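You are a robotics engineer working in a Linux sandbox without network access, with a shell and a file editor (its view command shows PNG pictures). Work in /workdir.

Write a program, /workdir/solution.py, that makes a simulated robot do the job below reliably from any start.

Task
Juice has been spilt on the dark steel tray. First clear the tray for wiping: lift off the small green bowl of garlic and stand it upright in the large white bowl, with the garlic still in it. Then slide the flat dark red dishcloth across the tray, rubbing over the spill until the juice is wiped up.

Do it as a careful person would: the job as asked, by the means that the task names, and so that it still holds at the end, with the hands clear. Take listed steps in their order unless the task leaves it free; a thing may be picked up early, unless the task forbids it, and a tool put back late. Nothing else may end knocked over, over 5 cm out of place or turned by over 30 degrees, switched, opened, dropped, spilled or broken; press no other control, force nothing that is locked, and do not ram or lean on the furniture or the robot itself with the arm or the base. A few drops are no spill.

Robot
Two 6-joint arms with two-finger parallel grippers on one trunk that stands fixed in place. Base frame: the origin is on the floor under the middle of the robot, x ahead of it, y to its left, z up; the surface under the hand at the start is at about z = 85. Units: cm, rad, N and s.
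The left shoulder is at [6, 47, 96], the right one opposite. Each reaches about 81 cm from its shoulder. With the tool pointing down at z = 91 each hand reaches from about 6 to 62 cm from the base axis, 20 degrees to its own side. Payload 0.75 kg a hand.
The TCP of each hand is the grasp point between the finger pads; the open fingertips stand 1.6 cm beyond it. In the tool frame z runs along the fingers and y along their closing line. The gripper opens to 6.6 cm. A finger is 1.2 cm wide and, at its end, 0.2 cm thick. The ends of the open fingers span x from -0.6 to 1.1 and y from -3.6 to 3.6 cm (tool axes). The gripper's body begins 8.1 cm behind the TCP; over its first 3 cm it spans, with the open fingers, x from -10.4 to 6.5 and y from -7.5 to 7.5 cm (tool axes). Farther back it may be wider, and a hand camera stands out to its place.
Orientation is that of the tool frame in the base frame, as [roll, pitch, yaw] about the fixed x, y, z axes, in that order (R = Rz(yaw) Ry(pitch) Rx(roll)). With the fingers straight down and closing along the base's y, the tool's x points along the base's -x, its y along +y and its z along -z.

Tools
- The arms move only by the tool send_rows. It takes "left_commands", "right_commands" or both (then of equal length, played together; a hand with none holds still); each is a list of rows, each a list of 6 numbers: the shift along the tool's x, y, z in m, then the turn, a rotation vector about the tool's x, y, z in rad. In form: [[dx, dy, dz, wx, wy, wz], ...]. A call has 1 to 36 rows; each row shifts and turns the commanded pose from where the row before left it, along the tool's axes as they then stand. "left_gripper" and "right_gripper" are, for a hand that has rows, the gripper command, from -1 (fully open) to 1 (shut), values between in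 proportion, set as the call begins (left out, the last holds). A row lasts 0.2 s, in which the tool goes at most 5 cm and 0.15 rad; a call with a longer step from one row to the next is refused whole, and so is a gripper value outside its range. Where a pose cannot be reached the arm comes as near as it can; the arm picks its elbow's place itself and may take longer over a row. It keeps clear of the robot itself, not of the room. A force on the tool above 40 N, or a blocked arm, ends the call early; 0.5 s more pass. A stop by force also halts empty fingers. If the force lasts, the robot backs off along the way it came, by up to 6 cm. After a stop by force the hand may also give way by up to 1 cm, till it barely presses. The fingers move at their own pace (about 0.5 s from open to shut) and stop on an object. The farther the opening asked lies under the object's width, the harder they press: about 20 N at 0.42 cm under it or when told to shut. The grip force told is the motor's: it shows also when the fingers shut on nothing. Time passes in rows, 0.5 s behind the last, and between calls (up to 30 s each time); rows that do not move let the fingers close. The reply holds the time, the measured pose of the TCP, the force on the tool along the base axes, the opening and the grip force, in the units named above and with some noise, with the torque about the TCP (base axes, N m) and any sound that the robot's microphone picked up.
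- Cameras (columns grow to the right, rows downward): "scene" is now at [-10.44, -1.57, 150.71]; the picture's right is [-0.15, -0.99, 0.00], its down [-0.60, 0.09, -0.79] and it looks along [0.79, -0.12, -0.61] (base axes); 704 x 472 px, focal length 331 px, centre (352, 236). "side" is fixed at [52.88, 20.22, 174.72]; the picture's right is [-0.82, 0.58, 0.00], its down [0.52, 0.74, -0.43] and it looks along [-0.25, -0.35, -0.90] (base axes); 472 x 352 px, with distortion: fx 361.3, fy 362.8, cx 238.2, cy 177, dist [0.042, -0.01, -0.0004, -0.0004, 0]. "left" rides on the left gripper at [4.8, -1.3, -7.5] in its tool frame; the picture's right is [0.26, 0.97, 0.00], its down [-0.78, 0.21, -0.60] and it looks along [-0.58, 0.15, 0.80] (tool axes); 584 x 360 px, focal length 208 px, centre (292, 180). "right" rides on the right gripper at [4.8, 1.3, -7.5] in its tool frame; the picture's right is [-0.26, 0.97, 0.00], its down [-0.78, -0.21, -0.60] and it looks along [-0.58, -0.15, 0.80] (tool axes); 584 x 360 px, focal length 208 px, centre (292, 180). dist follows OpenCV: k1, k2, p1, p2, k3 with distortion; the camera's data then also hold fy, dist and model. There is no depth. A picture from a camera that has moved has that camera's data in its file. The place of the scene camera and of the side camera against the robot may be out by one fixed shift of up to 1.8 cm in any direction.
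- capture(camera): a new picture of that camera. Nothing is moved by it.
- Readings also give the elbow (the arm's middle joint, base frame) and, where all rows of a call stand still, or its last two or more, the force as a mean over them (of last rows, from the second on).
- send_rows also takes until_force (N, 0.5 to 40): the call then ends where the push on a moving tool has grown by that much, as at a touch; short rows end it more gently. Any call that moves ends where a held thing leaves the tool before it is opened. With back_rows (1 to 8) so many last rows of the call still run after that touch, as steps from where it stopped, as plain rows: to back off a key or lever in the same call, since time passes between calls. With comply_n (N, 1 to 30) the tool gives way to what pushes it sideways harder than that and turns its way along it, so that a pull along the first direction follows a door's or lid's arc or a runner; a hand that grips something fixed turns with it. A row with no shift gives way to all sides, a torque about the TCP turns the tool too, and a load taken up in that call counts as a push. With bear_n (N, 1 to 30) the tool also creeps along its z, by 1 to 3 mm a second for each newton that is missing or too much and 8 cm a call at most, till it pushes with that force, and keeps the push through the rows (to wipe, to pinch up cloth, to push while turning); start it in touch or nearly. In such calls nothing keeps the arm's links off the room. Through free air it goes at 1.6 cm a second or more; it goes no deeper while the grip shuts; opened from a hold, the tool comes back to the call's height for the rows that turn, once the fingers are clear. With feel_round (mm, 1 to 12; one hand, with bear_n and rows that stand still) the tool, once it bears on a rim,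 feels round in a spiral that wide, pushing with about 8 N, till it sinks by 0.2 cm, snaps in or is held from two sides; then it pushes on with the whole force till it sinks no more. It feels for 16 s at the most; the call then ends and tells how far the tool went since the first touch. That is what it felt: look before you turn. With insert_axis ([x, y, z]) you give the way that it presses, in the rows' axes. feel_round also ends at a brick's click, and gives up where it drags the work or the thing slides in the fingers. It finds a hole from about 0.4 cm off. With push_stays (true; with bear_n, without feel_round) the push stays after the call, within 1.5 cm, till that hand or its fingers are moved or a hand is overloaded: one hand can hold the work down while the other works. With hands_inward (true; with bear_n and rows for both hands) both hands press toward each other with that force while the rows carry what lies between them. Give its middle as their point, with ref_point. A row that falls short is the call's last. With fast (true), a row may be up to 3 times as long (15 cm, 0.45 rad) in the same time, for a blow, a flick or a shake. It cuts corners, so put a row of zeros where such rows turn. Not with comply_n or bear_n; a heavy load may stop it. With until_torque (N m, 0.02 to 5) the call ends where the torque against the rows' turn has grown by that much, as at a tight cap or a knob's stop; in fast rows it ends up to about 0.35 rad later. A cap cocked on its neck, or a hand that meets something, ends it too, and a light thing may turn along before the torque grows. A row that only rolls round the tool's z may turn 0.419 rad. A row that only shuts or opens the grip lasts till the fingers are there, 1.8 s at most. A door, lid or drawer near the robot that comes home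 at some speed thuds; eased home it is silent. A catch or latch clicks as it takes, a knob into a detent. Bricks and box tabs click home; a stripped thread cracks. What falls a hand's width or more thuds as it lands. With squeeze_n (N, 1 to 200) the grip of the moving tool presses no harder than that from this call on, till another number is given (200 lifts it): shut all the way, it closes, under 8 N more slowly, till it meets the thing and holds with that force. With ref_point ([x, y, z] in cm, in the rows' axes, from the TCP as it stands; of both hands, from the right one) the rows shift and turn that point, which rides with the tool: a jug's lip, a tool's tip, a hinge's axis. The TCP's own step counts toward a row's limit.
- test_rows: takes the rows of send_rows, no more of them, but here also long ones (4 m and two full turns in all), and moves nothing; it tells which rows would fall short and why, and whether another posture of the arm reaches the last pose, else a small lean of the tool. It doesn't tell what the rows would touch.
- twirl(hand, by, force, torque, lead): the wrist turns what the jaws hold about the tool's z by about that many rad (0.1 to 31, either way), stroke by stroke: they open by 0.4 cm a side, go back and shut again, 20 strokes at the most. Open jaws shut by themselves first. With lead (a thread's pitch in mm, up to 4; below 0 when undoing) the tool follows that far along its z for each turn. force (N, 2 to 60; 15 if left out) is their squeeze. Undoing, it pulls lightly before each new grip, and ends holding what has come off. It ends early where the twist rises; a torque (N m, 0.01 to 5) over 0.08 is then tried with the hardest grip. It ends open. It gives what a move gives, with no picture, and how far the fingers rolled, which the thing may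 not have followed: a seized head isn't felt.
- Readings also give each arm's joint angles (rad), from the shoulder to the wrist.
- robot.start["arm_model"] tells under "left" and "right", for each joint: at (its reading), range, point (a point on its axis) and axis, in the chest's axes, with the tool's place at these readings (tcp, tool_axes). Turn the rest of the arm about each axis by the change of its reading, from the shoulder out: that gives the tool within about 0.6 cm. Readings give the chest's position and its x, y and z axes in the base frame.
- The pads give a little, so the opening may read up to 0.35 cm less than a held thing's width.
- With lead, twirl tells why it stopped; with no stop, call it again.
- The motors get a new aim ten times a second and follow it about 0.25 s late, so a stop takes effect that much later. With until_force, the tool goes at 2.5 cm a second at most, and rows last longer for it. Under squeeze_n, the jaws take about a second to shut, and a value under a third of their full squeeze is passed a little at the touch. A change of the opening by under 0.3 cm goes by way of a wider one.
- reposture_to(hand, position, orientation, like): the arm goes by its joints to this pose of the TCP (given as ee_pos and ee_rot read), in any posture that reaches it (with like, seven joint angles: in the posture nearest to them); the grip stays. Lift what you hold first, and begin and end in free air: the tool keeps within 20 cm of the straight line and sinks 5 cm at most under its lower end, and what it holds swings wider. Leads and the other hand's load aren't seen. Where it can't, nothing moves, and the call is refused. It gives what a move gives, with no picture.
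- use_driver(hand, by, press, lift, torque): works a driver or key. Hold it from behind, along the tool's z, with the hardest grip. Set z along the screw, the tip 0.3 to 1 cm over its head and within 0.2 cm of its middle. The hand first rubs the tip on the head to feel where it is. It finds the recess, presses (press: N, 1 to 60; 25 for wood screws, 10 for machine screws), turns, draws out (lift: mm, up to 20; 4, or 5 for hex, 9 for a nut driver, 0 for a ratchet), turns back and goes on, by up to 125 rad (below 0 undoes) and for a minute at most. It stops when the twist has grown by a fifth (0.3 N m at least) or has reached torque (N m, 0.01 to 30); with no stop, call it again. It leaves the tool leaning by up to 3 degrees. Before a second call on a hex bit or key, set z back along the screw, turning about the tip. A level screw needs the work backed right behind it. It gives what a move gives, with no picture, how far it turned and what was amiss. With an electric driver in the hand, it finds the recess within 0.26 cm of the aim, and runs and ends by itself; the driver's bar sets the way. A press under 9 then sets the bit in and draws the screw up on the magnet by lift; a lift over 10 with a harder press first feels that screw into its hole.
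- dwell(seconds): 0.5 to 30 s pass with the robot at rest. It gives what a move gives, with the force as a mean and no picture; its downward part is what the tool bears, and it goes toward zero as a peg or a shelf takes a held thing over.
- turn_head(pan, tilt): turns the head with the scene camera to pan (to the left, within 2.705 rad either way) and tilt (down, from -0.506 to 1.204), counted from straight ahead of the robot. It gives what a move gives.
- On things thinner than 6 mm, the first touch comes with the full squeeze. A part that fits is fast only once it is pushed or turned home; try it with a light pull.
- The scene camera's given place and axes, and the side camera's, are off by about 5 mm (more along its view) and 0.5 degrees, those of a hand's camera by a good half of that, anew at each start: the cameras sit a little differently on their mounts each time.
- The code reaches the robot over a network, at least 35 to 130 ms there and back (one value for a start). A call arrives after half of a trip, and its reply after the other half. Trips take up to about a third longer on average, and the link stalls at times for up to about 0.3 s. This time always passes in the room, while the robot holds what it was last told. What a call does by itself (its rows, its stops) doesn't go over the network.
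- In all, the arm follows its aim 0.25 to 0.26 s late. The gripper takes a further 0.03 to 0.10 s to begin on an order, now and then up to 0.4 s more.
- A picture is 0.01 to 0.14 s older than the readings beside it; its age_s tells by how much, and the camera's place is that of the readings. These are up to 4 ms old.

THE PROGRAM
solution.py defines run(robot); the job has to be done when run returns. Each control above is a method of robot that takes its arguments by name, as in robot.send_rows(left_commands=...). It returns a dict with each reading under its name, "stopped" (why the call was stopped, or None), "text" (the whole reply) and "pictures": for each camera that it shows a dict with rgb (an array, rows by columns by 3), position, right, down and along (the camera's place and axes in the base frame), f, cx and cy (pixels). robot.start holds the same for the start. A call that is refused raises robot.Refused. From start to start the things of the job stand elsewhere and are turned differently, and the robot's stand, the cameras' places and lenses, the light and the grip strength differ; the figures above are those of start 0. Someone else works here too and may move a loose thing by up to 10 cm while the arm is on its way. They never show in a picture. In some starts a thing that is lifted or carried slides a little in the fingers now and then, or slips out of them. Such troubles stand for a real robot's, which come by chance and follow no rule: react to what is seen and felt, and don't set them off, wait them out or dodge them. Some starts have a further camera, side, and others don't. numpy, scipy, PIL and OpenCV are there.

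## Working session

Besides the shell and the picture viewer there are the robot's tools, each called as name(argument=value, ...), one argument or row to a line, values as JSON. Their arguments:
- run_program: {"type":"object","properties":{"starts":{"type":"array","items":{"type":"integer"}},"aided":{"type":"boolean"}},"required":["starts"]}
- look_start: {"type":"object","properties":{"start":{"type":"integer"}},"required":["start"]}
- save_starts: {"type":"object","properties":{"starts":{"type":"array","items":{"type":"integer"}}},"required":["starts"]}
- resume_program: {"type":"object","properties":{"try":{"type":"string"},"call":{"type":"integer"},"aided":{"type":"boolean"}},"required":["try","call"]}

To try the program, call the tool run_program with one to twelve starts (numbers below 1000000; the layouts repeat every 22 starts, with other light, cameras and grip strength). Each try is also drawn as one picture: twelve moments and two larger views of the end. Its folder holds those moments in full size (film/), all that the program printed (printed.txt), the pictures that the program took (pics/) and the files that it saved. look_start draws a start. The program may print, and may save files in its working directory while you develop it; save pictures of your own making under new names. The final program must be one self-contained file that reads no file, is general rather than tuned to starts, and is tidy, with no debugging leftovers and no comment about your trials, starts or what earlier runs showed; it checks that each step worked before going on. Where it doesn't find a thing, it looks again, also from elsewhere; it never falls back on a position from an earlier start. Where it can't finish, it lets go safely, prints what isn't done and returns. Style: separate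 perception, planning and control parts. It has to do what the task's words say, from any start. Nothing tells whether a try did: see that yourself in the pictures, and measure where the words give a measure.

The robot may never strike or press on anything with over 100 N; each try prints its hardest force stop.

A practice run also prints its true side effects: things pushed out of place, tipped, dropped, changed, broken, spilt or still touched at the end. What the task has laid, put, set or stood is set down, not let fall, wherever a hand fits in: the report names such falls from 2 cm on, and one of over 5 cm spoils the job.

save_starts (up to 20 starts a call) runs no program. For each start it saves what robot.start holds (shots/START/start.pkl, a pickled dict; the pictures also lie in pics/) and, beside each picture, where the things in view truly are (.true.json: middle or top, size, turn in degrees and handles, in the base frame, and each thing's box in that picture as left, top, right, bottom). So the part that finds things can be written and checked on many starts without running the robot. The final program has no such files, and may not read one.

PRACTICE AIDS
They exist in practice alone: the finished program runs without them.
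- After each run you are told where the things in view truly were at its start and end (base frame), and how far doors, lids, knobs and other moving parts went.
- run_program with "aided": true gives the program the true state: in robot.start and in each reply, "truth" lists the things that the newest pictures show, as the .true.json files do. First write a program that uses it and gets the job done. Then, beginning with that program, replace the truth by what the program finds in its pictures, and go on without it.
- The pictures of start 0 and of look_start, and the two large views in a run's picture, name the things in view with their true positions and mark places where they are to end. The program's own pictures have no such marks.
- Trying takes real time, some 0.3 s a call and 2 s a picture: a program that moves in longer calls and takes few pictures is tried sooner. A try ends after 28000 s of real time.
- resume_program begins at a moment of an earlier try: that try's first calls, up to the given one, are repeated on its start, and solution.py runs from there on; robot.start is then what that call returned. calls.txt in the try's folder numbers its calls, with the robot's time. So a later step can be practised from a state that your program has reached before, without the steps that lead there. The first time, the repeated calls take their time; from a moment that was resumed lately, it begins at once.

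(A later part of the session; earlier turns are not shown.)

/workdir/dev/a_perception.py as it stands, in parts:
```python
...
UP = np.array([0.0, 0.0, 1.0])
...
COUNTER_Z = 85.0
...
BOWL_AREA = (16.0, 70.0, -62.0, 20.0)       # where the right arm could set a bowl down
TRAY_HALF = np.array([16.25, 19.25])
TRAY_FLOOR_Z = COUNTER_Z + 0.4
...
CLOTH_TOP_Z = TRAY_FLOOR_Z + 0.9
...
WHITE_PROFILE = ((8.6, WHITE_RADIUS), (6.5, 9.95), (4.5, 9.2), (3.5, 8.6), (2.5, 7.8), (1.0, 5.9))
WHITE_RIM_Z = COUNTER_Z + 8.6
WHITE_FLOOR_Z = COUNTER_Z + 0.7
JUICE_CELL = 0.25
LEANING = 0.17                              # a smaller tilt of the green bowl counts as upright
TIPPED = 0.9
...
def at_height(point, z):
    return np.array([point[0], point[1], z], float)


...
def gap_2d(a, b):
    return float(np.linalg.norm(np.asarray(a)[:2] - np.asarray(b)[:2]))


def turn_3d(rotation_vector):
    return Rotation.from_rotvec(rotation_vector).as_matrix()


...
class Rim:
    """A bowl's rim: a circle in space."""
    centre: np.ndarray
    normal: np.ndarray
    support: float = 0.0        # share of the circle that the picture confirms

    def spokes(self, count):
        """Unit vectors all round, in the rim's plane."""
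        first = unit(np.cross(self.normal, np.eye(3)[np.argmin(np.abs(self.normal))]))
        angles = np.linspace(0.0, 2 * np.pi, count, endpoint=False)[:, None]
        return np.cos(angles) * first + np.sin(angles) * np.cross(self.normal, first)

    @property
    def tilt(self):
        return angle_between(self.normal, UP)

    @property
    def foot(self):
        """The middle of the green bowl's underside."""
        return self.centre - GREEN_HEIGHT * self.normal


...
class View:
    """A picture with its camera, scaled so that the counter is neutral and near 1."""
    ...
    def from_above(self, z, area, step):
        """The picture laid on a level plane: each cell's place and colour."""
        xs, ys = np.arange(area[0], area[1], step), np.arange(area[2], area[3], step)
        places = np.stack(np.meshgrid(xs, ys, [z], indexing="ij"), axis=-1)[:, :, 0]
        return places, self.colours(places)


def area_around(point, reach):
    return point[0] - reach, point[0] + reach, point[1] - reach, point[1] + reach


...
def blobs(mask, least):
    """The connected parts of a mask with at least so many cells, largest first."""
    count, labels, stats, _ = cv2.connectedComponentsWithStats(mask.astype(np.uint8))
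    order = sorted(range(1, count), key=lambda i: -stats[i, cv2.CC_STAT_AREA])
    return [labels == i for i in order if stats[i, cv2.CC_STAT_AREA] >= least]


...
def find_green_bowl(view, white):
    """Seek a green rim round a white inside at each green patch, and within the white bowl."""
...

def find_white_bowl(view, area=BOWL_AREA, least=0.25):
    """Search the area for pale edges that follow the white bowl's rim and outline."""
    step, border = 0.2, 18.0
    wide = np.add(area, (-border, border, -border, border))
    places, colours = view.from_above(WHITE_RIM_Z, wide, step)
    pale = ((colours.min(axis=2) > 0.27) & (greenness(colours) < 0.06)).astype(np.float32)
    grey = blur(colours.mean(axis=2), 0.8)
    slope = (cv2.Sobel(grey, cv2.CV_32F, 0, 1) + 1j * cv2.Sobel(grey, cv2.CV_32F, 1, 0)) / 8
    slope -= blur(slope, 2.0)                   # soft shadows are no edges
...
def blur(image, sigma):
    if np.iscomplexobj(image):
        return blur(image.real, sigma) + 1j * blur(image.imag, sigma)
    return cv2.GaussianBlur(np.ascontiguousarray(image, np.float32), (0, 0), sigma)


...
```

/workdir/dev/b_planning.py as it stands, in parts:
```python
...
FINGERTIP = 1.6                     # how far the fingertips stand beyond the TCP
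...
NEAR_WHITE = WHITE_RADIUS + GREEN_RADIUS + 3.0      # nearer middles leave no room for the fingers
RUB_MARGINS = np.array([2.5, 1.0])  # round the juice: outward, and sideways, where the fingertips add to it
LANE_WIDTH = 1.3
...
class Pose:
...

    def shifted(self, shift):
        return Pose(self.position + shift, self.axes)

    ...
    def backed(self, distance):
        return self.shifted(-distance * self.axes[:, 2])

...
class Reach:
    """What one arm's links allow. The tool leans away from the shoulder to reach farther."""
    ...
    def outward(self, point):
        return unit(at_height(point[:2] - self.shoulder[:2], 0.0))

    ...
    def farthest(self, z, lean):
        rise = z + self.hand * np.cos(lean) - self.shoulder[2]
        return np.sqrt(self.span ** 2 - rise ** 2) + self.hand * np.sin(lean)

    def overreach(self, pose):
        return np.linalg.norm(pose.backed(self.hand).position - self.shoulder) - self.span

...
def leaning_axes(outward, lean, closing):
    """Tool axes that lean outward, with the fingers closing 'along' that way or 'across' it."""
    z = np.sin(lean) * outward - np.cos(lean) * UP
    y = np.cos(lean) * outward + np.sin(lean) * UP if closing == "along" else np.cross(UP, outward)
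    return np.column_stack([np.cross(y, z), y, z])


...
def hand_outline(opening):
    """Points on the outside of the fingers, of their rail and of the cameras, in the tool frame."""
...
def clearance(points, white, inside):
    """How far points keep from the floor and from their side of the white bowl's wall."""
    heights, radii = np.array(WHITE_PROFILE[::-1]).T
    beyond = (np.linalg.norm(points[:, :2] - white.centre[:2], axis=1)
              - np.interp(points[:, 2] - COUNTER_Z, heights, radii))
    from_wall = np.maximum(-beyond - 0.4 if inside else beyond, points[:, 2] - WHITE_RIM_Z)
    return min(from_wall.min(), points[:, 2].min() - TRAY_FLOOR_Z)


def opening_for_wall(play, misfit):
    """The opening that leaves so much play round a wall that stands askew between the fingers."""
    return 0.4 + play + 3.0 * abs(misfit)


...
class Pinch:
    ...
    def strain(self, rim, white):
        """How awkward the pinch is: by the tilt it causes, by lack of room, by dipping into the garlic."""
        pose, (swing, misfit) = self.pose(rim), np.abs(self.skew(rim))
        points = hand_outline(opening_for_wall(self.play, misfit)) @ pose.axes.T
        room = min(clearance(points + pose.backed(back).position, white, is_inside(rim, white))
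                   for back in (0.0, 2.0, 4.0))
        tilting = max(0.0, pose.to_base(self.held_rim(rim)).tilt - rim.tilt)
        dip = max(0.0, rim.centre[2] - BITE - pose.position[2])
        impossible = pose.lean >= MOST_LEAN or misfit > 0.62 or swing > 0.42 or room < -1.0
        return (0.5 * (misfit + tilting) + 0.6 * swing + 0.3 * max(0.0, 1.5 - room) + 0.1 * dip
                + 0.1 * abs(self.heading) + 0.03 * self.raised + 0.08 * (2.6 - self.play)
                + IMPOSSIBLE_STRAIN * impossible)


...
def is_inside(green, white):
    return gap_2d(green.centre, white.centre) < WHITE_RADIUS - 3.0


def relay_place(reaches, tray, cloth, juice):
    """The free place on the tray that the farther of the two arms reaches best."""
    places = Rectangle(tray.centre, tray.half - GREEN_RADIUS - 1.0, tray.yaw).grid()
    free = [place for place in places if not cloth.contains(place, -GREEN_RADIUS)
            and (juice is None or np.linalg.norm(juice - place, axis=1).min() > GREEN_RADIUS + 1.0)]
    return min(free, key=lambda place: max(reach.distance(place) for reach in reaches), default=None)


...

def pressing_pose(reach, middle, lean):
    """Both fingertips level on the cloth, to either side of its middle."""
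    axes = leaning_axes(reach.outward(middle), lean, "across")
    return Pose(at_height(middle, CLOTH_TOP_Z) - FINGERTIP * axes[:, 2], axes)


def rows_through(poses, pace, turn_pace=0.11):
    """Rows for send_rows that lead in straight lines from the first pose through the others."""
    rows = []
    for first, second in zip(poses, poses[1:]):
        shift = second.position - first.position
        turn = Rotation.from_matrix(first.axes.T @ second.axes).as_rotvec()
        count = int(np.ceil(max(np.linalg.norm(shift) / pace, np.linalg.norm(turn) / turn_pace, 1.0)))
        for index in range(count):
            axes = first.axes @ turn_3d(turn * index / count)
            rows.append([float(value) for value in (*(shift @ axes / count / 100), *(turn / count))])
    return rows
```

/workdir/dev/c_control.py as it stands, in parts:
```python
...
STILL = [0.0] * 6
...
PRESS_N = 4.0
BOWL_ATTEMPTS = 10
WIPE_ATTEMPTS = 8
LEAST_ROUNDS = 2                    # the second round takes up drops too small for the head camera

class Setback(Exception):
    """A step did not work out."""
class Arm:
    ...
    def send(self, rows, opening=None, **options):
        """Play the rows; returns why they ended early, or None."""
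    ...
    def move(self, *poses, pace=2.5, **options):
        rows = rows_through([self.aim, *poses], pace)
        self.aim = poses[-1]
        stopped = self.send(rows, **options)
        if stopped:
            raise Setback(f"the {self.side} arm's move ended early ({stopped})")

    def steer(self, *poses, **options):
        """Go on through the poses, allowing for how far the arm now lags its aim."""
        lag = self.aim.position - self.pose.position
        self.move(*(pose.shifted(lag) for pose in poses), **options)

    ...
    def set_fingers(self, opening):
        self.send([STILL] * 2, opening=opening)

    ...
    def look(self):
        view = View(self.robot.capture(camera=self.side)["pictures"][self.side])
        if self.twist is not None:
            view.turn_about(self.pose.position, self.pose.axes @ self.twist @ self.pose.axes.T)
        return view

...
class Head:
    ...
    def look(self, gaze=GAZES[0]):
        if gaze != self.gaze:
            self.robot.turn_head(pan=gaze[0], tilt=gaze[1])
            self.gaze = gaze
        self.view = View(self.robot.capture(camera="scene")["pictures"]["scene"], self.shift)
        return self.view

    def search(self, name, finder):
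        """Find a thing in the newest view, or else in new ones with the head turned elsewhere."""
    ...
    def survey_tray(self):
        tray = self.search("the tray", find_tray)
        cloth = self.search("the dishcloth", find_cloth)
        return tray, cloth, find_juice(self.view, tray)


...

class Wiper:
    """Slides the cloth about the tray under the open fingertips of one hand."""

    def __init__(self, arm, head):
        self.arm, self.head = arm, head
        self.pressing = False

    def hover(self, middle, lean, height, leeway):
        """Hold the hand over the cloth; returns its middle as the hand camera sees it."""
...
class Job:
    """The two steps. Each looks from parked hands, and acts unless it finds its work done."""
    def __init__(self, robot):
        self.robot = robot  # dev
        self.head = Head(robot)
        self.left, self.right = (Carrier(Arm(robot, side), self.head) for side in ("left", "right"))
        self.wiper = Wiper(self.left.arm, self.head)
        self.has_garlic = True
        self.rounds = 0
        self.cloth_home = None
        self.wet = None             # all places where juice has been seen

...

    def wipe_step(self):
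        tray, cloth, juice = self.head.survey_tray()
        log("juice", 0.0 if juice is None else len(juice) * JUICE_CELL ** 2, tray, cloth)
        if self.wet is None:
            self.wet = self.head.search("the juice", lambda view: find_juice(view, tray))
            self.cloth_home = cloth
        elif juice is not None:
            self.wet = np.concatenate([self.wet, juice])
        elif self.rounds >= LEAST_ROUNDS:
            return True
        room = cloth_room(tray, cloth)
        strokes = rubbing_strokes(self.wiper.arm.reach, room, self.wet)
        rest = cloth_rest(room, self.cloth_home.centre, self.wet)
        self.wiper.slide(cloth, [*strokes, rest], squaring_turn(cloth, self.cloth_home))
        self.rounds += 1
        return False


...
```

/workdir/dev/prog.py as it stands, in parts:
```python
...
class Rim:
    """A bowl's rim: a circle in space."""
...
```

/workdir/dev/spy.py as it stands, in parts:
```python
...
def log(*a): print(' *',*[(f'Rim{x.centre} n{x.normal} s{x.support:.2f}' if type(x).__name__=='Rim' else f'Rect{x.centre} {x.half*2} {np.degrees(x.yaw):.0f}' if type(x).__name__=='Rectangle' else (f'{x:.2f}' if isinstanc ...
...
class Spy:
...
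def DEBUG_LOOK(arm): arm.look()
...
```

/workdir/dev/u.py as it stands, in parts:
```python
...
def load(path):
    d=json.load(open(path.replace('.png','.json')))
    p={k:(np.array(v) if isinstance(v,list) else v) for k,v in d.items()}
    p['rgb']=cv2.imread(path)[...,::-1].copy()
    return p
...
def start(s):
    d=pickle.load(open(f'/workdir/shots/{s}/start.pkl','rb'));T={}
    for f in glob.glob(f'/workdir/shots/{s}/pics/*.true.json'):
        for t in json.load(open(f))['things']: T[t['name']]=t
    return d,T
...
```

View /workdir/viz/a.png

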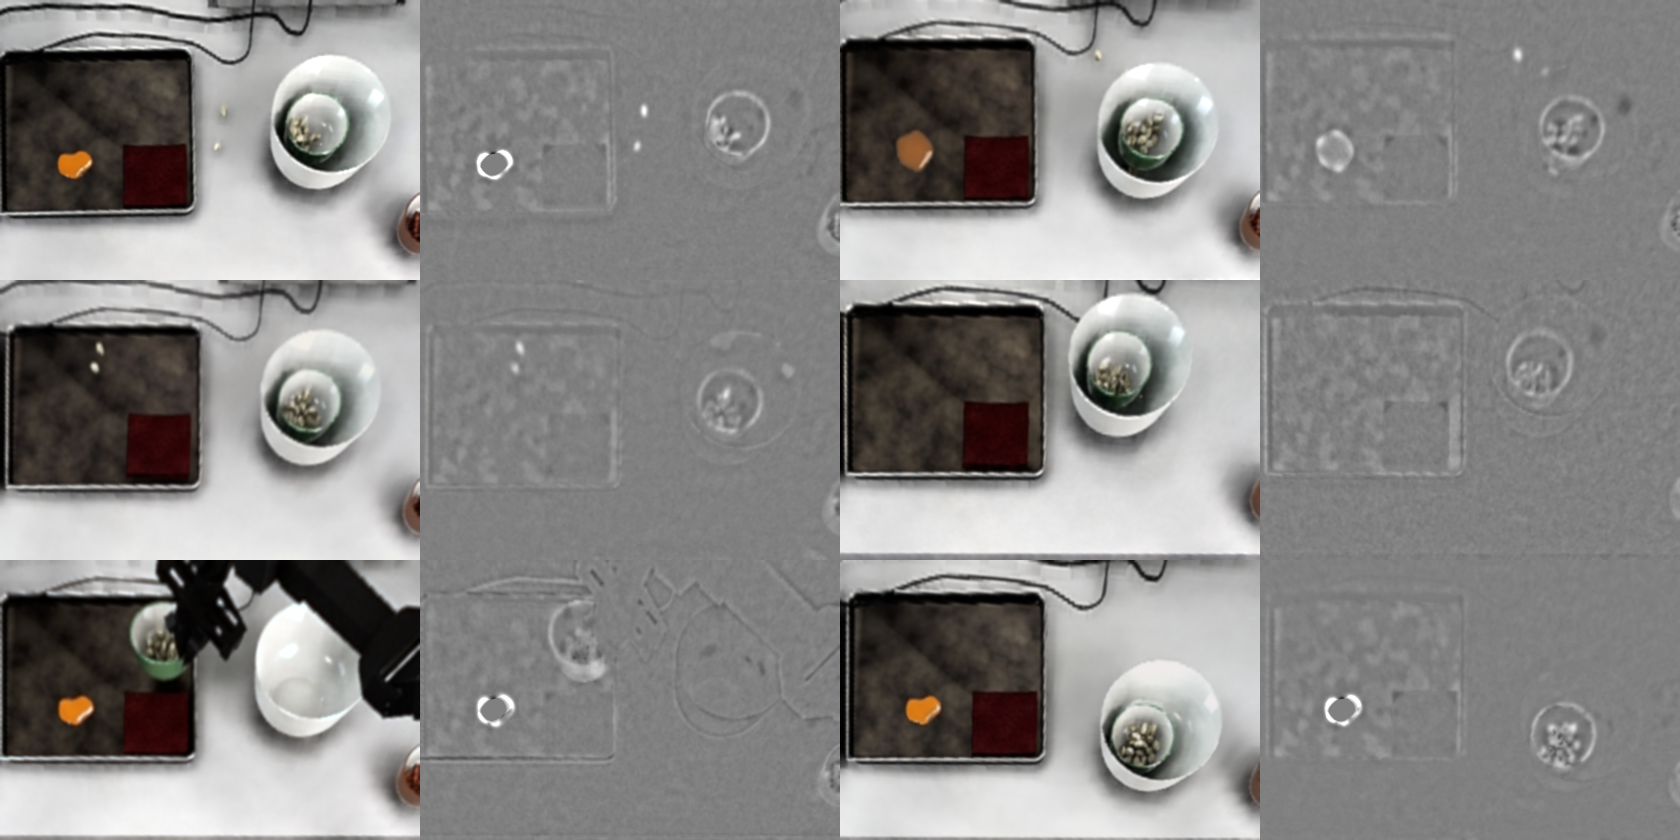

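```bash
cd /workdir && cp -r dev/a_perception.py dev/b_planning.py dev/c_control.py dev/old2/ 2>/dev/null; mkdir -p dev/v2 && cp dev/a_perception.py dev/b_planning.py dev/c_control.py dev/v2/ && grep -n "log(\|DEBUG" dev/c_control.py dev/b_planning.py dev/a_perception.py; ls dev/drop.json; cat > dev/t10.py <<'E'
import sys;sys.path.insert(0,'/workdir/dev')
from u import *
from a_perception import *
def find_cloves(view, z, area):
    step = 0.2
    places, colours = view.from_above(z, area, step)
    red, green, blue = np.moveaxis(blur(colours, 1.0), -1, 0)
    cream = np.clip(green - blue, -0.1, 0.12)
    c=cream - blur(cream, 12.0)
    mask = (c > 0.03) & (blue > 0.3) & (red > 0.99*green) & (red < 1.2 * green)
    spots = blobs(cv2.morphologyEx(mask.astype(np.uint8), cv2.MORPH_OPEN, np.ones((3, 3))), 0.6 / step ** 2)
    return [(places[s].mean(axis=0),s.sum()*step**2,c[s].max(),colours[s].mean(0),np.ptp(places[s],axis=0)[:2]) for s in spots]
for d in sorted(glob.glob('/workdir/runs/0*')):
    if not d.split('/')[-1][:3] in('012','014','017','018','019','020','021','022','023'): continue
    fs=sorted(glob.glob(d+'/pics/*_scene.png'))
    # the first picture after the bowl step
    L=sorted(glob.glob(d+'/pics/*_right.png'))
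    last=int(os.path.basename(L[-1])[:3])
    fs=[f for f in fs if int(os.path.basename(f)[:3])>last][:1] or fs[-1:]
    v=View(load(fs[0]))
    w=find_white_bowl(v)
    if w is None: print(d,'no white');continue
    out=[]
    for p,a,c,col,e in find_cloves(v,85.8,(20,72,-42,32)):
        ray=p-v.origin; inb=False
        for h,r in WHITE_PROFILE:
            q=v.origin+ray*(COUNTER_Z+h-v.origin[2])/ray[2]
            inb|=gap_2d(q,w.centre)<r+0.5
        if not inb: out.append(f'{p[:2].round(1)} a{a:.1f} c{c:.3f} {col.round(2)} {e.round(1)}')
    if out: print(d.split('/')[-1],os.path.basename(fs[0]),out)
E
python3 dev/t10.py; python3 - <<'E'
import sys;sys.path.insert(0,'/workdir/dev')
import pickle,numpy as np
from prog import *
s=pickle.load(open('/workdir/shots/0/start.pkl','rb'))
r=Reach(s,'right');print(r.shoulder,r.hand,r.span,[(l,round(r.farthest(87,np.radians(l)),1),round(r.farthest(95,np.radians(l)),1)) for l in (0,10,20,30,40,45,50)])
print(s['arm_model']['right']['range'])
E
```

```text
dev/c_control.py:136:        log("align", seen)
dev/c_control.py:142:        log("shift", self.shift)
dev/c_control.py:170:        log("look", seen, "lean", np.degrees(self.arm.aim.lean))
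dev/c_control.py:189:        log("pinch", np.degrees(pinch.heading), pinch.raised, pinch.play, "strain", strain)
dev/c_control.py:198:        log("pinch error", miss)
dev/c_control.py:215:        log("held", self.held, "base", seen, "tilt", np.degrees(seen.tilt))
dev/c_control.py:237:        log("sight", white)
dev/c_control.py:288:        DEBUG_LOOK(self.arm)
dev/c_control.py:291:        DEBUG_LOOK(self.arm)
dev/c_control.py:306:        log("cloth", seen)
dev/c_control.py:315:        log("again", again and gap_2d(again.centre, cloth.centre), "hand", gap_2d(middle, cloth.centre))
dev/c_control.py:332:        log("pressing", self.arm.pose.position, np.degrees(self.arm.aim.lean))
dev/c_control.py:380:                DEBUG_SIDE(self.robot)
dev/c_control.py:391:        log("scene", green, white)
dev/c_control.py:393:        log(carrier.arm.side, "relay", place)
dev/c_control.py:423:        log("juice", 0.0 if juice is None else len(juice) * JUICE_CELL ** 2, tray, cloth)
dev/b_planning.py:189:    log("overlap", float(FINGERTIP - rim_at_fingers), "swing", angle_between(held.normal, as_pinched.normal))
dev/a_perception.py:233:    log("garlic", float(np.mean((red > 0.15) & (red > 1.12 * blue))))
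dev/a_perception.py:337:    log("cloth share", float(cloth_mask(blur(colours, 1.0)).mean()))
012_start11 040_scene.png ['[66.6  8. ] a9.6 c0.048 [0.78 0.74 0.63] [4.  4.2]']
/workdir/runs/014_start15 no white
017_start5 076_scene.png ['[ 53.6 -10.9] a2.7 c0.106 [0.81 0.79 0.71] [2.  1.4]', '[46.6 -9.5] a1.8 c0.082 [0.96 0.95 0.88] [1.6 1. ]']
017_start6 077_scene.png ['[ 64.9 -17.6] a3.3 c0.094 [0.85 0.83 0.75] [2.2 1.6]']
018_start21 050_scene.png ['[43.2 12. ] a1.4 c0.051 [1.21 1.07 0.9 ] [1.  1.2]']
018_start8 091_scene.png ['[49.8 15.6] a0.8 c0.054 [0.96 0.83 0.72] [0.8 0.8]']
019_start109 046_scene.png ['[43.  11.9] a1.9 c0.061 [1.17 1.05 0.87] [1.2 1.8]']
021_start121 091_scene.png ['[48.2 18.8] a1.1 c0.055 [1.03 0.91 0.78] [1.6 1.2]']
023_start1021 073_scene.png ['[62.1 13.9] a2.9 c0.081 [0.74 0.71 0.63] [2.2 1.4]', '[56.4 15.5] a1.4 c0.059 [0.88 0.86 0.79] [1.2 1. ]']
[  6.01 -47.    95.99] 19.97112665825341 56.91524394652543 [(0, np.float64(55.8), np.float64(53.7)), (10, np.float64(59.4), np.float64(57.2)), (20, np.float64(62.9), np.float64(60.9)), (30, np.float64(66.3), np.float64(64.5)), (40, np.float64(69.4), np.float64(67.9)), (45, np.float64(70.8), np.float64(69.5)), (50, np.float64(72.1), np.float64(71.0))]
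[[-3.05433, 3.05433], [-1.81514, 1.22173], [0.0, 0.0], [0.03491, 3.10669], [-3.05433, 3.05433], [-1.8326, 2.19911], [-3.05433, 3.05433]]ls: cannot access 'dev/drop.json': No such file or directory
```

```bash
cd /workdir && python3 - <<'E'
import re
def sub(path,old,new):
    s=open(path).read(); assert s.count(old)==1,(path,old,s.count(old)); open(path,'w').write(s.replace(old,new))
A,B,C='dev/a_perception.py','dev/b_planning.py','dev/c_control.py'
sub(A,'''JUICE_CELL = 0.25
''','''CLOVE_THICKNESS = 1.2
JUICE_CELL = 0.25
''')
sub(A,'''def find_white_bowl(view''','''def find_cloves(view, floor_z, area):
    """The places on the floor under small cream-coloured spots that stand out from what is round them."""
    step = 0.2
    places, colours = view.from_above(floor_z + CLOVE_THICKNESS / 2, area, step)
    red, green, blue = np.moveaxis(blur(colours, 1.0), -1, 0)
    cream = np.clip(green - blue, -0.1, 0.12)
    mask = (cream - blur(cream, 12.0) > 0.03) & (blue > 0.3) & (red > 0.99 * green) & (red < 1.1 * green)
    spots = blobs(cv2.morphologyEx(mask.astype(np.uint8), cv2.MORPH_OPEN, np.ones((3, 3))), 0.6 / step ** 2)
    return [at_height(places[spot].mean(axis=0), floor_z) for spot in spots if spot.sum() < 12.0 / step ** 2]


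def find_stray_cloves(view, white):
    """Cloves on the tray or the counter; what is seen in or against the white bowl is left out."""
    def is_against_bowl(clove):
        ray = (clove - view.origin) / (clove[2] - view.origin[2])
        return any(gap_2d(clove + (COUNTER_Z + height - clove[2]) * ray, white.centre) < radius + 1.0
                   for height, radius in WHITE_PROFILE)

    return [clove for clove in find_cloves(view, TRAY_FLOOR_Z, CLOVE_AREA) if not is_against_bowl(clove)]


def find_white_bowl(view''')
sub(A,'''TRAY_HALF =''','''CLOVE_AREA = (20.0, 72.0, -42.0, 32.0)      # where garlic that falls from the bowl may roll to
TRAY_HALF =''')
sub(B,'''RUB_MARGINS =''','''CLOVE_OPENING = 4.0
RUB_MARGINS =''')
sub(B,'''def pressing_pose(reach, middle, lean):
    """Both fingertips level on the cloth, to either side of its middle."""
    axes = leaning_axes(reach.outward(middle), lean, "across")
    return Pose(at_height(middle, CLOTH_TOP_Z) - FINGERTIP * axes[:, 2], axes)
''','''def fingertip_pose(reach, place, lean, turn=0.0):
    """Both fingertips level, to either side of the place."""
    axes = leaning_axes(turn_3d(turn * UP) @ reach.outward(place), lean, "across")
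    return Pose(place - FINGERTIP * axes[:, 2], axes)


def pressing_pose(reach, middle, lean):
    return fingertip_pose(reach, at_height(middle, CLOTH_TOP_Z), lean)


def picking_pose(reach, clove, white):
    """The most upright pose round a clove that is within reach and clear of the white bowl, or None."""
    for lean in np.radians((10, 20, 30, 38, 45)):
        for turn in (0.0, -0.5, 0.5, -1.0, 1.0):
            pose = fingertip_pose(reach, clove, lean, turn)
            points = hand_outline(CLOVE_OPENING) @ pose.axes.T + pose.position + UP
            if reach.overreach(pose) < -0.5 and clearance(points, white, False) > 0.8:
                return pose
    return None
''')
sub(B,'''    def shifted(self, shift):''','''    @property
    def tips(self):
        return self.position + FINGERTIP * self.axes[:, 2]

    def shifted(self, shift):''')
sub(C,'''class Wiper:''','''class Gatherer:
    """Picks up a stray clove with the fingertips of one hand, and lays it elsewhere."""

    def __init__(self, carrier):
        self.carrier, self.arm = carrier, carrier.arm

    def sight(self, pose, leeway):
        """The pose, shifted onto the clove as the hand camera sees it."""
        cloves = find_cloves(self.arm.look(), pose.tips[2], area_around(pose.tips, 8.0))
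        clove = min(cloves, key=lambda clove: gap_2d(clove, pose.tips), default=None)
        log("clove", clove, "tips", self.arm.pose.tips)
        if clove is None or gap_2d(clove, pose.tips) > leeway:
            raise Setback("the clove is no longer where it was")
        return pose.shifted(clove - pose.tips)

    def touch_floor(self, pose):
        """Feel for the floor and ease off it again; returns the pose at the floor's true height."""
        self.arm.steer(pose.backed(1.5), pace=1.0)
        self.arm.send([STILL] * 10, bear_n=PRESS_N / 2)
        floor_z = self.arm.pose.tips[2]
        for _ in range(15):
            if self.arm.pose.tips[2] < floor_z + 0.2:
                self.arm.move(self.arm.aim.backed(0.3))
        return pose.shifted((floor_z - pose.tips[2]) * UP)

    def pick(self, pose):
        self.arm.move(pose.backed(19.0), pose.backed(9.0), opening=CLOVE_OPENING, pace=3.5)
        pose = self.sight(pose, 5.0)
        self.arm.steer(pose.backed(3.0), pace=1.5)
        pose = self.touch_floor(self.sight(pose, 1.5))
        for _ in range(3):
            miss = at_height(self.sight(pose, 1.5).tips - self.arm.pose.tips, 0.0)
            log("miss", miss, miss @ self.arm.pose.axes)
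            if abs(miss @ self.arm.pose.axes[:, 0]) < 0.3:
                break
            self.arm.move(self.arm.aim.shifted(miss), pace=0.5)
        self.arm.send([STILL], opening=0.0, squeeze_n=8.0)
        DEBUG_LOOK(self.arm)
        self.arm.move(self.arm.aim.backed(17.0), pace=2.0)
        self.arm.aim = Pose(self.arm.pose.position + 0.8 * UP, self.arm.aim.axes)
        DEBUG_LOOK(self.arm)
        if not self.arm.holds:
            raise Setback("the fingers have no hold of the clove")
        return pose

    def lay(self, pose):
        self.arm.move(pose.backed(17.0), pose.backed(3.0), pace=3.0)
        self.release(pose.backed(0.6))

    def release(self, pose):
        self.arm.steer(pose, pace=1.0)
        DEBUG_LOOK(self.arm)
        self.arm.set_fingers(CLOVE_OPENING - 1.0)
        DEBUG_LOOK(self.arm)

    def put_in(self, clove_pose, green):
        """Lay the clove on the others in the green bowl, or back where it was if the bowl has gone."""
        clove_pose = self.pick(clove_pose)
        pose = returning_pose(self.arm.reach, green)
        try:
            self.arm.move(pose.backed(15.0), pose.backed(10.0), pace=3.0)
            green, _ = self.carrier.sight(green, 4.0)
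        except Setback:
            self.arm.move(self.arm.aim.backed(5.0))
            self.lay(clove_pose)
            raise
        self.release(returning_pose(self.arm.reach, green))


class Wiper:''')
sub(B,'''def rows_through(''','''def returning_pose(reach, green):
    """The fingertips in the middle of the green bowl, just over the garlic."""
    return fingertip_pose(reach, at_height(green.centre, WHITE_FLOOR_Z + 3.0), np.radians(10.0))


def rows_through(''')
sub(C,'''    def wipe_step(self):''','''    def garlic_step(self):
        """Put back a clove that has fallen out; the left arm hands on those too far for the right one."""
        white = self.head.search("the white bowl", find_white_bowl)
        self.strays = find_stray_cloves(self.head.view, white)
        log("strays", *self.strays)
        worth_trying = [clove for clove in self.strays
                        if sum(gap_2d(clove, place) < 2.0 for place in self.missed) < CLOVE_ATTEMPTS]
        if not worth_trying:
            return True
        clove = min(worth_trying, key=self.right.reach.distance)
        self.missed.append(clove)
        right_pose, left_pose = (picking_pose(carrier.reach, clove, white) for carrier in (self.right, self.left))
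        if right_pose is not None:
            green = self.head.search("the green bowl", lambda view: find_green_bowl(view, white))
            Gatherer(self.right).put_in(right_pose, green)
            self.missed.pop()
        elif left_pose is not None:
            place = relay_place((self.left.reach, self.right.reach), *self.head.survey_tray())
            relay = place is not None and picking_pose(self.left.reach, at_height(place, TRAY_FLOOR_Z), white)
            if relay:
                Gatherer(self.left).pick(left_pose)
                Gatherer(self.left).lay(relay)
        return False

    def wipe_step(self):''')
sub(C,'''        self.has_garlic = True
''','''        self.has_garlic = True
        self.strays = []            # cloves last seen outside the bowls
        self.missed = []            # where cloves have been reached for in vain
''')
sub(C,'''WIPE_ATTEMPTS = 8
''','''GARLIC_ATTEMPTS = 30
CLOVE_ATTEMPTS = 3
WIPE_ATTEMPTS = 8
''')
E
tail -32 dev/c_control.py
cat > dev/build_g.sh <<'E'
#!/bin/bash
# development: only the garlic step, for resumed tries
cd /workdir
cat dev/a_perception.py dev/b_planning.py dev/c_control.py > dev/prog.py
cat dev/prog.py > solution.py
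cat >> solution.py <<'F'

import sys; sys.path.insert(0,'/workdir/dev')
from spy import *
def run(robot):
    import contextlib,traceback
    with open('log.txt','w') as f, contextlib.redirect_stdout(f):
        try:
            print(list(robot.start))
            if 'arm_model' not in robot.start:
                import pickle; robot.start['arm_model']=pickle.load(open('/workdir/shots/0/start.pkl','rb'))['arm_model']
            job=Job(Spy(robot))
            exec(open('/workdir/dev/exp.py').read())
        except Done: pass
        except Exception: traceback.print_exc(file=f)
    print(open('log.txt').read().strip().split('\n')[-1][:200])
F
python3 -m py_compile solution.py
E
chmod +x dev/build_g.sh; echo "job.repeat(job.garlic_step, 8); print('left', job.strays)" > dev/exp.py; dev/build_g.sh
```

```text
        log("juice", 0.0 if juice is None else len(juice) * JUICE_CELL ** 2, tray, cloth)
        if self.wet is None:
            self.wet = self.head.search("the juice", lambda view: find_juice(view, tray))
            self.cloth_home = cloth
        elif juice is not None:
            self.wet = np.concatenate([self.wet, juice])
        elif self.rounds >= LEAST_ROUNDS:
            return True
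        room = cloth_room(tray, cloth)
        strokes = rubbing_strokes(self.wiper.arm.reach, room, self.wet)
        rest = cloth_rest(room, self.cloth_home.centre, self.wet)
        self.wiper.slide(cloth, [*strokes, rest], squaring_turn(cloth, self.cloth_home))
        self.rounds += 1
        return False


def run(robot):
    job = Job(robot)
    undone = ["the green bowl does not stand in the white one", "the juice is not wiped up"]
    try:
        for step, attempts in ((job.bowl_step, BOWL_ATTEMPTS), (job.wipe_step, WIPE_ATTEMPTS)):
            job.repeat(step, attempts)
            undone.pop(0)
    except Setback as setback:
        print(f"Giving up: {setback}.")
        job.withdraw()
    if not job.has_garlic:
        undone.append("the garlic is not to be seen in the green bowl")
    if undone:
        print(f"Not done: {'; '.join(undone)}.")
    else:
        print("The green bowl stands in the white one and the tray is wiped.")
```

resume_program(
  try="023_start1021",
  call=61,
)

```text
start 1021: the program ran to its end; ended at 82 s after 8 calls; force stops 0; side effects: none; picture: runs/024_start1021/film.png
truly, at the start (base frame, cm): green bowl middle [56.5, 5.1, 88.0], turned -90.0 degrees; mince bowl top [46.5, -26.5, 85.7], turned -29.0 degrees; dark red dishcloth middle [41.7, 1.8, 86.0], its own corners [[35.6, 8.2, 85.7], [35.5, -4.2, 85.7], [36.0, -4.5, 86.3], [35.9, 8.0, 86.3]], 52% lying open; large white bowl middle [46.5, -26.5, 89.3], turned -29.0 degrees; cooker power key middle [35.3, 36.4, 91.0], slid to -0.0 (shut 0.0, open 0.2); cooker more key middle [35.3, 39.7, 91.0], slid to -0.0 (shut 0.0, open 0.2); dark steel tray middle [50.5, 13.1, 85.8], turned -90.0 degrees; chopper cord middle [57.8, 22.8,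 95.5]; cooker less key middle [35.3, 42.8, 91.0], slid to -0.0 (shut 0.0, open 0.2); brown bowl middle [29.5, -50.5, 87.6], turned -90.0 degrees
truly, at the end (base frame, cm): green bowl middle [47.3, -25.7, 88.3], turned -111.0 degrees; mince bowl top [46.5, -26.5, 85.7], turned -29.0 degrees; dark red dishcloth middle [41.5, 1.8, 86.0], its own corners [[35.6, 8.3, 85.7], [35.2, -4.1, 85.7], [35.7, -4.4, 86.3], [35.8, 8.1, 86.3]], 54% lying open; cooker more key middle [35.3, 39.7, 91.0], slid to -0.0 (shut 0.0, open 0.2); cooker less key middle [35.3, 42.8, 91.0], slid to -0.0 (shut 0.0, open 0.2); cooker power key middle [35.3, 36.4, 91.0], slid to -0.0 (shut 0.0, open 0.2); brown bowl middle [29.5, -50.5, 87.6], turned -90.0 degrees; teal chopper lid middle [33.1, 73.1, 99.2], turned -66.0 degrees; steel stock pot middle [55.5, 47.4, 100.5], turned -90.0 degrees; large white bowl middle [46.5, -26.5, 89.3], turned -29.0 degrees; black induction cooker middle [50.7, 47.3, 88.0], turned -90.0 degrees; soup spoon middle [36.0, -62.0, 85.9], turned -2.0 degrees; steel chopper bowl middle [33.1, 73.1, 91.6], turned -66.0 degrees; chopper cord middle [57.8, 22.8, 95.5]
truly, parts that move: cooker power key slides from 0 (shut) to 2 (open) mm: -0 at the start, -0 to -0 on the way, -0 at the end; cooker more key slides from 0 (shut) to 2 (open) mm: -0 at the start, -0 to -0 on the way, -0 at the end; cooker less key slides from 0 (shut) to 2 (open) mm: -0 at the start, -0 to -0 on the way, -0 at the end; top right drawer unit drawer slides from 0 (shut) to 495 (open) mm: 0 at the start, 0 to 0 on the way, 0 at the end; second right drawer unit drawer slides from 0 (shut) to 495 (open) mm: 0 at the start, 0 to 0 on the way, 0 at the end
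left [array([61.84, 13.82, 85.4 ]), array([56.19, 15.39, 85.4 ])]
```

```bash
cd /workdir && cat runs/024_start1021/log.txt; python3 - <<'E'
import sys;sys.path.insert(0,'/workdir/dev')
import pickle,numpy as np
from prog import *
s=pickle.load(open('/workdir/shots/0/start.pkl','rb'))
r=Reach(s,'left');w=Rim(np.array([46.5,-26.5,93.6]),UP)
for lean in (10,20,30,45):
    p=fingertip_pose(r,np.array([56.2,15.4,85.4]),np.radians(lean))
    pts=hand_outline(4)@p.axes.T+p.position+UP
    print(r.overreach(p),clearance(pts,w,False),pts[:,2].min())
E
```

```text
['stopped', 'text', 'clock', 'left_ee_pos', 'left_ee_rot', 'left_force', 'left_torque', 'left_width', 'left_grip_force', 'left_joint angles', 'left_elbow', 'right_ee_pos', 'right_ee_rot', 'right_force', 'right_torque', 'right_width', 'right_grip_force', 'right_joint angles', 'right_elbow', "right joints allow a turn about the tool's z of", 'chest position', 'chest axes', 'head pan, tilt', 'pictures', 'arm_model']
2 capture scene
 * strays [61.88 13.8  85.4 ] [55.97 15.47 85.4 ]
3 capture scene
 * strays [61.88 13.8  85.4 ] [56.19 15.39 85.4 ]
4 capture scene
 * strays [61.89 13.83 85.4 ] [56.17 15.38 85.4 ]
5 capture scene
 * strays [61.89 13.83 85.4 ] [56.2 15.4 85.4]
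6 capture scene
 * strays [61.86 13.84 85.4 ] [56.19 15.39 85.4 ]
7 capture scene
 * strays [61.88 13.8  85.4 ] [56.17 15.38 85.4 ]
8 capture scene
 * strays [61.84 13.82 85.4 ] [56.19 15.39 85.4 ]
left [array([61.84, 13.82, 85.4 ]), array([56.19, 15.39, 85.4 ])]
-0.33817575876195605 0.8784462756331521 86.27844627563316
-4.0877081437736535 0.7605858996720372 86.16058589967204
-7.720040932072237 0.6500000000000057 86.05000000000001
-12.61139789312282 0.5050252531694213 85.90502525316943
```

```bash
cd /workdir && cat > dev/ed.py <<'E'
def sub(path,old,new):
    s=open(path).read(); assert s.count(old)==1,(path,old,s.count(old)); open(path,'w').write(s.replace(old,new))
A,B,C='/workdir/dev/a_perception.py','/workdir/dev/b_planning.py','/workdir/dev/c_control.py'
E
python3 - <<'E'
import sys;sys.path.insert(0,'/workdir/dev')
from ed import *
sub(B,'"""How far points keep from the floor and from their side of the white bowl\'s wall."""','"""How far points keep from their side of the white bowl\'s wall."""')
sub(B,'''    from_wall = np.maximum(-beyond - 0.4 if inside else beyond, points[:, 2] - WHITE_RIM_Z)
    return min(from_wall.min(), points[:, 2].min() - TRAY_FLOOR_Z)
''','''    return np.maximum(-beyond - 0.4 if inside else beyond, points[:, 2] - WHITE_RIM_Z).min()
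''')
sub(B,'''        points = hand_outline(opening_for_wall(self.play, misfit)) @ pose.axes.T
        room = min(clearance(points + pose.backed(back).position, white, is_inside(rim, white))
                   for back in (0.0, 2.0, 4.0))
''','''        outline = hand_outline(opening_for_wall(self.play, misfit)) @ pose.axes.T
        points = np.concatenate([outline + pose.backed(back).position for back in (0.0, 2.0, 4.0)])
        room = min(clearance(points, white, is_inside(rim, white)), points[:, 2].min() - TRAY_FLOOR_Z)
''')
sub(B,'''pose.position + UP
            if reach.overreach(pose) < -0.5 and clearance(points, white, False) > 0.8:''','''pose.position
            if reach.overreach(pose) < -0.5 and clearance(points, white, False) > 1.2:''')
E
dev/build_g.sh
```

```text
(no output)
```

resume_program(
  try="023_start1021",
  call=61,
)

```text
start 1021: the program ran to its end; ended at 262 s after 160 calls; force stops 0; side effects: none; picture: runs/025_start1021/film.png
truly, at the start (base frame, cm): green bowl middle [56.5, 5.1, 88.0], turned -90.0 degrees; mince bowl top [46.5, -26.5, 85.7], turned -29.0 degrees; dark red dishcloth middle [41.7, 1.8, 86.0], its own corners [[35.6, 8.2, 85.7], [35.5, -4.2, 85.7], [36.0, -4.5, 86.3], [35.9, 8.0, 86.3]], 52% lying open; large white bowl middle [46.5, -26.5, 89.3], turned -29.0 degrees; cooker power key middle [35.3, 36.4, 91.0], slid to -0.0 (shut 0.0, open 0.2); cooker more key middle [35.3, 39.7, 91.0], slid to -0.0 (shut 0.0, open 0.2); dark steel tray middle [50.5, 13.1, 85.8], turned -90.0 degrees; chopper cord middle [57.8, 22.8, 95.5]; cooker less key middle [35.3, 42.8, 91.0], slid to -0.0 (shut 0.0, open 0.2); brown bowl middle [29.5, -50.5, 87.6], turned -90.0 degrees
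truly, at the end (base frame, cm): green bowl middle [47.3, -25.7, 88.3], turned -111.0 degrees; mince bowl top [46.5, -26.5, 85.7], turned -29.0 degrees; dark red dishcloth middle [41.5, 1.8, 86.0], its own corners [[35.5, 8.4, 85.7], [35.2, -4.1, 85.7], [35.7, -4.4, 86.3], [35.7, 8.1, 86.3]], 53% lying open; cooker more key middle [35.3, 39.7, 91.0], slid to -0.0 (shut 0.0, open 0.2); cooker less key middle [35.3, 42.8, 91.0], slid to -0.0 (shut 0.0, open 0.2); cooker power key middle [35.3, 36.4, 91.0], slid to -0.0 (shut 0.0, open 0.2); brown bowl middle [29.5, -50.5, 87.6], turned -90.0 degrees; teal chopper lid middle [33.1, 73.1, 99.2], turned -66.0 degrees; large white bowl middle [46.5, -26.5, 89.3], turned -29.0 degrees; steel stock pot middle [55.5, 47.4, 100.5], turned -90.0 degrees; black induction cooker middle [50.7, 47.3, 88.0], turned -90.0 degrees; soup spoon middle [36.0, -62.0, 85.9], turned -2.0 degrees; steel chopper bowl middle [33.1, 73.1, 91.6], turned -66.0 degrees; chopper cord middle [57.8, 22.8, 95.5]
truly, parts that move: cooker power key slides from 0 (shut) to 2 (open) mm: -0 at the start, -0 to -0 on the way, -0 at the end; cooker more key slides from 0 (shut) to 2 (open) mm: -0 at the start, -0 to -0 on the way, -0 at the end; cooker less key slides from 0 (shut) to 2 (open) mm: -0 at the start, -0 to -0 on the way, -0 at the end
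left [array([61.76, 13.77, 85.4 ])]
```

```bash
cd /workdir && cut -c1-150 runs/025_start1021/log.txt | tail -n +2 | head -110
```

```text
2 capture scene
 * strays [61.8 13.8 85.4] [56.23 15.52 85.4 ]
3 l 17 t 83.6 [53.21, 17.47, 95.66] F [2.9, -1.3, 6.3] w 3.99 0.1 q4 1.253 
4 capture left
 * clove [57.01 15.71 85.4 ] tips [53.67 17.18 94.15]
5 l 5 t 85.3 [55.24, 16.75, 89.06] F [-17.4, 10.1, 0.1] w 3.99 0.1 q4 1.225 
6 capture left
 * clove [57.38 15.72 85.4 ] tips [55.68 16.48 87.55]
7 l 2 t 86.5 [56.76, 16.2, 88.31] F [-19.6, 11.7, -2.0] w 3.99 0.2 q4 1.143 
8 l 10 t 89.1 [57.2, 15.95, 87.34] F [-19.1, 11.1, 5.2] w 3.99 0.0 q4 1.121 
9 l 1 t 89.9 [57.23, 15.93, 87.34] F [-19.3, 11.2, 2.8] w 3.99 0.1 q4 1.119 
10 l 1 t 90.7 [57.24, 15.92, 87.35] F [-11.8, 6.3, 0.5] w 3.99 0.0 q4 1.119 
11 l 1 t 91.5 [57.24, 15.93, 87.35] F [-0.4, 0.0, -0.2] w 3.99 0.0 q4 1.119 
12 l 1 t 92.3 [57.22, 15.94, 87.35] F [9.0, -5.0, 0.8] w 3.99 0.0 q4 1.119 
13 l 1 t 93.1 [57.15, 15.98, 87.35] F [19.6, -13.0, 1.0] w 3.99 0.1 q4 1.121 
14 l 1 t 93.9 [57.03, 16.08, 87.33] F [18.1, -10.9, -0.6] w 3.99 0.0 q4 1.124 
15 l 1 t 94.7 [56.81, 16.19, 87.34] F [20.6, -11.9, -1.5] w 3.99 0.0 q4 1.131 
16 l 1 t 95.5 [56.74, 16.24, 87.34] F [19.8, -13.0, -2.7] w 3.99 0.1 q4 1.133 
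17 l 1 t 96.3 [56.64, 16.32, 87.32] F [20.3, -12.1, -3.0] w 3.99 0.1 q4 1.134 
18 l 1 t 97.1 [56.49, 16.41, 87.54] F [17.2, -11.1, -4.3] w 3.99 0.1 q4 1.136 
19 l 1 t 97.9 [56.41, 16.43, 87.89] F [16.9, -9.6, -4.2] w 3.99 0.1 q4 1.136 
20 capture left
 * clove [56.98 16.04 85.83] tips [56.82 16.17 86.37]
 * miss [ 0.16 -0.14  0.  ] [-0.2  -0.03  0.06]
21 l 1 t 101.1 [56.38, 16.58, 88.19] F [13.2, -6.9, -2.1] w 0.0 9.2 q4 1.145 
22 capture left
23 l 9 t 103.6 [51.73, 19.35, 103.96] F [-1.1, 1.6, -8.6] w 0.0 9.3 q4 1.091 
24 capture left
Looking afresh: the fingers have no hold of the clove.
25 l 15 t 107.3 [21.3, 39.71, 114.27] F [7.9, -2.6, 8.1] w 0.0 9.5 q4 1.813 
26 capture scene
 * strays [61.85 13.81 85.4 ] [56.4  15.72 85.4 ]
27 l 17 t 112.6 [53.28, 17.74, 97.3] F [3.9, -1.6, 6.0] w 3.99 0.1 q4 1.222 
28 capture left
 * clove [56.97 15.7  85.4 ] tips [53.74 17.45 95.8 ]
29 l 6 t 114.5 [55.26, 16.58, 89.43] F [-2.7, 0.6, 3.5] w 3.99 0.1 q4 1.232 
30 capture left
 * clove [57.29 15.85 85.4 ] tips [55.72 16.3  87.92]
31 l 2 t 115.7 [56.35, 16.44, 88.02] F [-19.2, 11.0, -0.6] w 3.99 0.3 q4 1.182 
32 l 10 t 118.3 [56.77, 16.21, 87.32] F [-19.6, 10.5, 4.8] w 3.99 0.0 q4 1.161 
33 l 1 t 119.1 [56.78, 16.2, 87.32] F [-3.7, 1.5, 5.8] w 3.99 0.0 q4 1.161 
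34 l 1 t 119.8 [56.78, 16.2, 87.31] F [-0.5, 0.4, 4.3] w 3.99 0.1 q4 1.161 
35 l 1 t 120.6 [56.77, 16.2, 87.31] F [20.4, -12.6, 5.9] w 3.99 0.0 q4 1.161 
36 l 1 t 121.5 [56.77, 16.21, 87.32] F [16.9, -11.0, 3.5] w 3.99 0.0 q4 1.162 
37 l 1 t 122.2 [56.69, 16.28, 87.31] F [18.3, -11.8, 0.5] w 3.99 0.0 q4 1.166 
38 l 1 t 123.2 [56.55, 16.39, 87.33] F [18.8, -11.2, -0.7] w 3.99 0.0 q4 1.173 
39 l 1 t 124.0 [56.4, 16.49, 87.34] F [10.6, -6.4, -4.5] w 3.99 0.0 q4 1.173 
40 l 1 t 124.8 [56.29, 16.55, 87.34] F [8.3, -5.8, -3.8] w 3.99 0.1 q4 1.173 
41 l 1 t 125.6 [56.2, 16.63, 87.33] F [20.1, -12.8, -4.4] w 3.99 0.1 q4 1.173 
42 l 1 t 126.4 [56.05, 16.72, 87.34] F [9.2, -5.7, -6.1] w 3.99 0.1 q4 1.173 
43 l 1 t 127.2 [56.13, 16.77, 87.78] F [18.3, -12.3, -3.9] w 3.99 0.2 q4 1.175 
44 capture left
 * clove [57.06 16.1  85.81] tips [56.55 16.51 86.26]
 * miss [ 0.51 -0.41  0.  ] [-0.62 -0.08  0.2 ]
45 l 2 t 128.3 [56.36, 16.62, 88.42] F [-11.6, 7.9, -4.9] w 3.99 0.0 q4 1.154 
46 capture left
 * clove [56.92 16.11 85.81] tips [56.79 16.36 86.9 ]
 * miss [ 0.13 -0.25  0.  ] [-0.23 -0.14  0.08]
47 l 1 t 131.4 [56.39, 16.59, 88.53] F [-1.5, 0.5, -3.1] w 0.0 16.4 q4 1.15 
48 capture left
49 l 9 t 133.9 [51.59, 19.19, 103.8] F [-1.2, 1.2, -9.6] w 0.0 15.8 q4 1.1 
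50 capture left
Looking afresh: the fingers have no hold of the clove.
51 l 15 t 137.7 [21.44, 40.11, 114.71] F [7.3, -3.8, 7.7] w 0.0 15.6 q4 1.798 
52 capture scene
 * strays [61.82 13.78 85.4 ] [57.27 15.8  85.4 ]
53 l 17 t 142.9 [54.0, 17.94, 97.09] F [4.0, -1.5, 6.4] w 3.99 0.0 q4 1.19 
54 capture left
 * clove [57.09 15.88 85.4 ] tips [54.46 17.66 95.58]
55 l 6 t 144.8 [55.85, 16.8, 89.41] F [-2.6, 2.7, 4.6] w 3.99 0.0 q4 1.203 
56 capture left
 * clove [57.34 16.13 85.4 ] tips [56.31 16.53 87.9 ]
57 l 2 t 145.9 [56.08, 16.66, 87.98] F [-18.1, 10.2, -0.2] w 3.99 0.1 q4 1.19 
58 l 10 t 148.5 [56.64, 16.33, 87.33] F [-14.9, 9.7, 6.6] w 3.99 0.1 q4 1.173 
59 l 1 t 149.3 [56.71, 16.29, 87.33] F [-20.8, 12.0, 1.4] w 3.99 0.0 q4 1.169 
60 l 1 t 150.1 [56.71, 16.28, 87.33] F [-7.1, 5.0, 2.6] w 3.99 0.0 q4 1.169 
61 l 1 t 150.9 [56.71, 16.28, 87.33] F [-2.1, 1.9, 1.2] w 3.99 0.0 q4 1.169 
62 l 1 t 151.7 [56.69, 16.29, 87.33] F [9.6, -6.2, 0.7] w 3.99 0.0 q4 1.168 
63 l 1 t 152.5 [56.66, 16.31, 87.33] F [18.2, -10.8, 1.8] w 3.99 0.0 q4 1.169 
64 l 1 t 153.3 [56.49, 16.43, 87.33] F [16.6, -9.8, -1.9] w 3.99 0.0 q4 1.173 
65 l 1 t 154.1 [56.41, 16.47, 87.33] F [19.5, -11.1, -0.6] w 3.99 0.0 q4 1.175 
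66 l 1 t 154.9 [56.23, 16.56, 87.34] F [18.3, -10.8, -2.6] w 3.99 0.1 q4 1.178 
67 l 1 t 155.7 [56.11, 16.65, 87.35] F [19.3, -11.3, -3.2] w 3.99 0.1 q4 1.182 
68 l 1 t 156.5 [55.92, 16.75, 87.47] F [20.3, -12.0, -3.9] w 3.99 0.1 q4 1.185 
69 l 1 t 157.3 [55.87, 16.75, 87.75] F [19.9, -11.3, -4.0] w 3.99 0.1 q4 1.187 
70 capture left
 * clove [57.11 16.37 85.82] tips [56.29 16.5  86.23]
 * miss [ 0.82 -0.13  0.  ] [-0.73  0.32  0.24]
71 l 2 t 158.4 [56.39, 16.68, 88.88] F [-13.8, 8.1, -4.6] w 3.99 0.0 q4 1.15 
72 capture left
 * clove [57.03 16.09 85.82] tips [56.82 16.42 87.36]
 * miss [ 0.21 -0.34  0.  ] [-0.34 -0.18  0.11]
73 l 1 t 159.3 [56.73, 16.47, 89.64] F [-19.4, 11.7, -2.1] w 3.99 0.1 q4 1.127 
74 capture left
 * clove [56.96 16.24 85.82] tips [57.18 16.2  88.13]
 * miss [-0.23  0.04  0.  ] [ 0.2  -0.08 -0.07]
75 l 1 t 162.5 [56.81, 16.41, 89.77] F [-15.3, 10.0, -1.0] w 0.0 16.5 q4 1.121 
76 capture left
77 l 9 t 165.0 [51.99, 19.28, 103.58] F [-0.8, 1.7, -8.2] w 0.0 15.9 q4 1.084 
78 capture left
Looking afresh: the fingers have no hold of the clove.
79 l 15 t 168.7 [21.51, 39.71, 114.78] F [6.8, -4.9, 9.1] w 0.0 15.9 q4 1.789 
80 capture scene
 * strays [61.81 13.79 85.4 ]
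81 l 18 t 174.2 [57.05, 16.62, 96.07] F [-17.3, 10.3, -2.6] w 3.99 0.0 q4 1.227 
82 capture left
 * clove [62.62 14.02 85.4 ] tips [57.72 16.22 94.67]
83 l 6 t 176.1 [60.49, 15.28, 89.13] F [-19.5, 10.1, 1.0] w 3.99 0.1 q4 1.107 
84 capture left
 * clove [63.1  14.11 85.4 ] tips [61.16 14.88 87.73]
```

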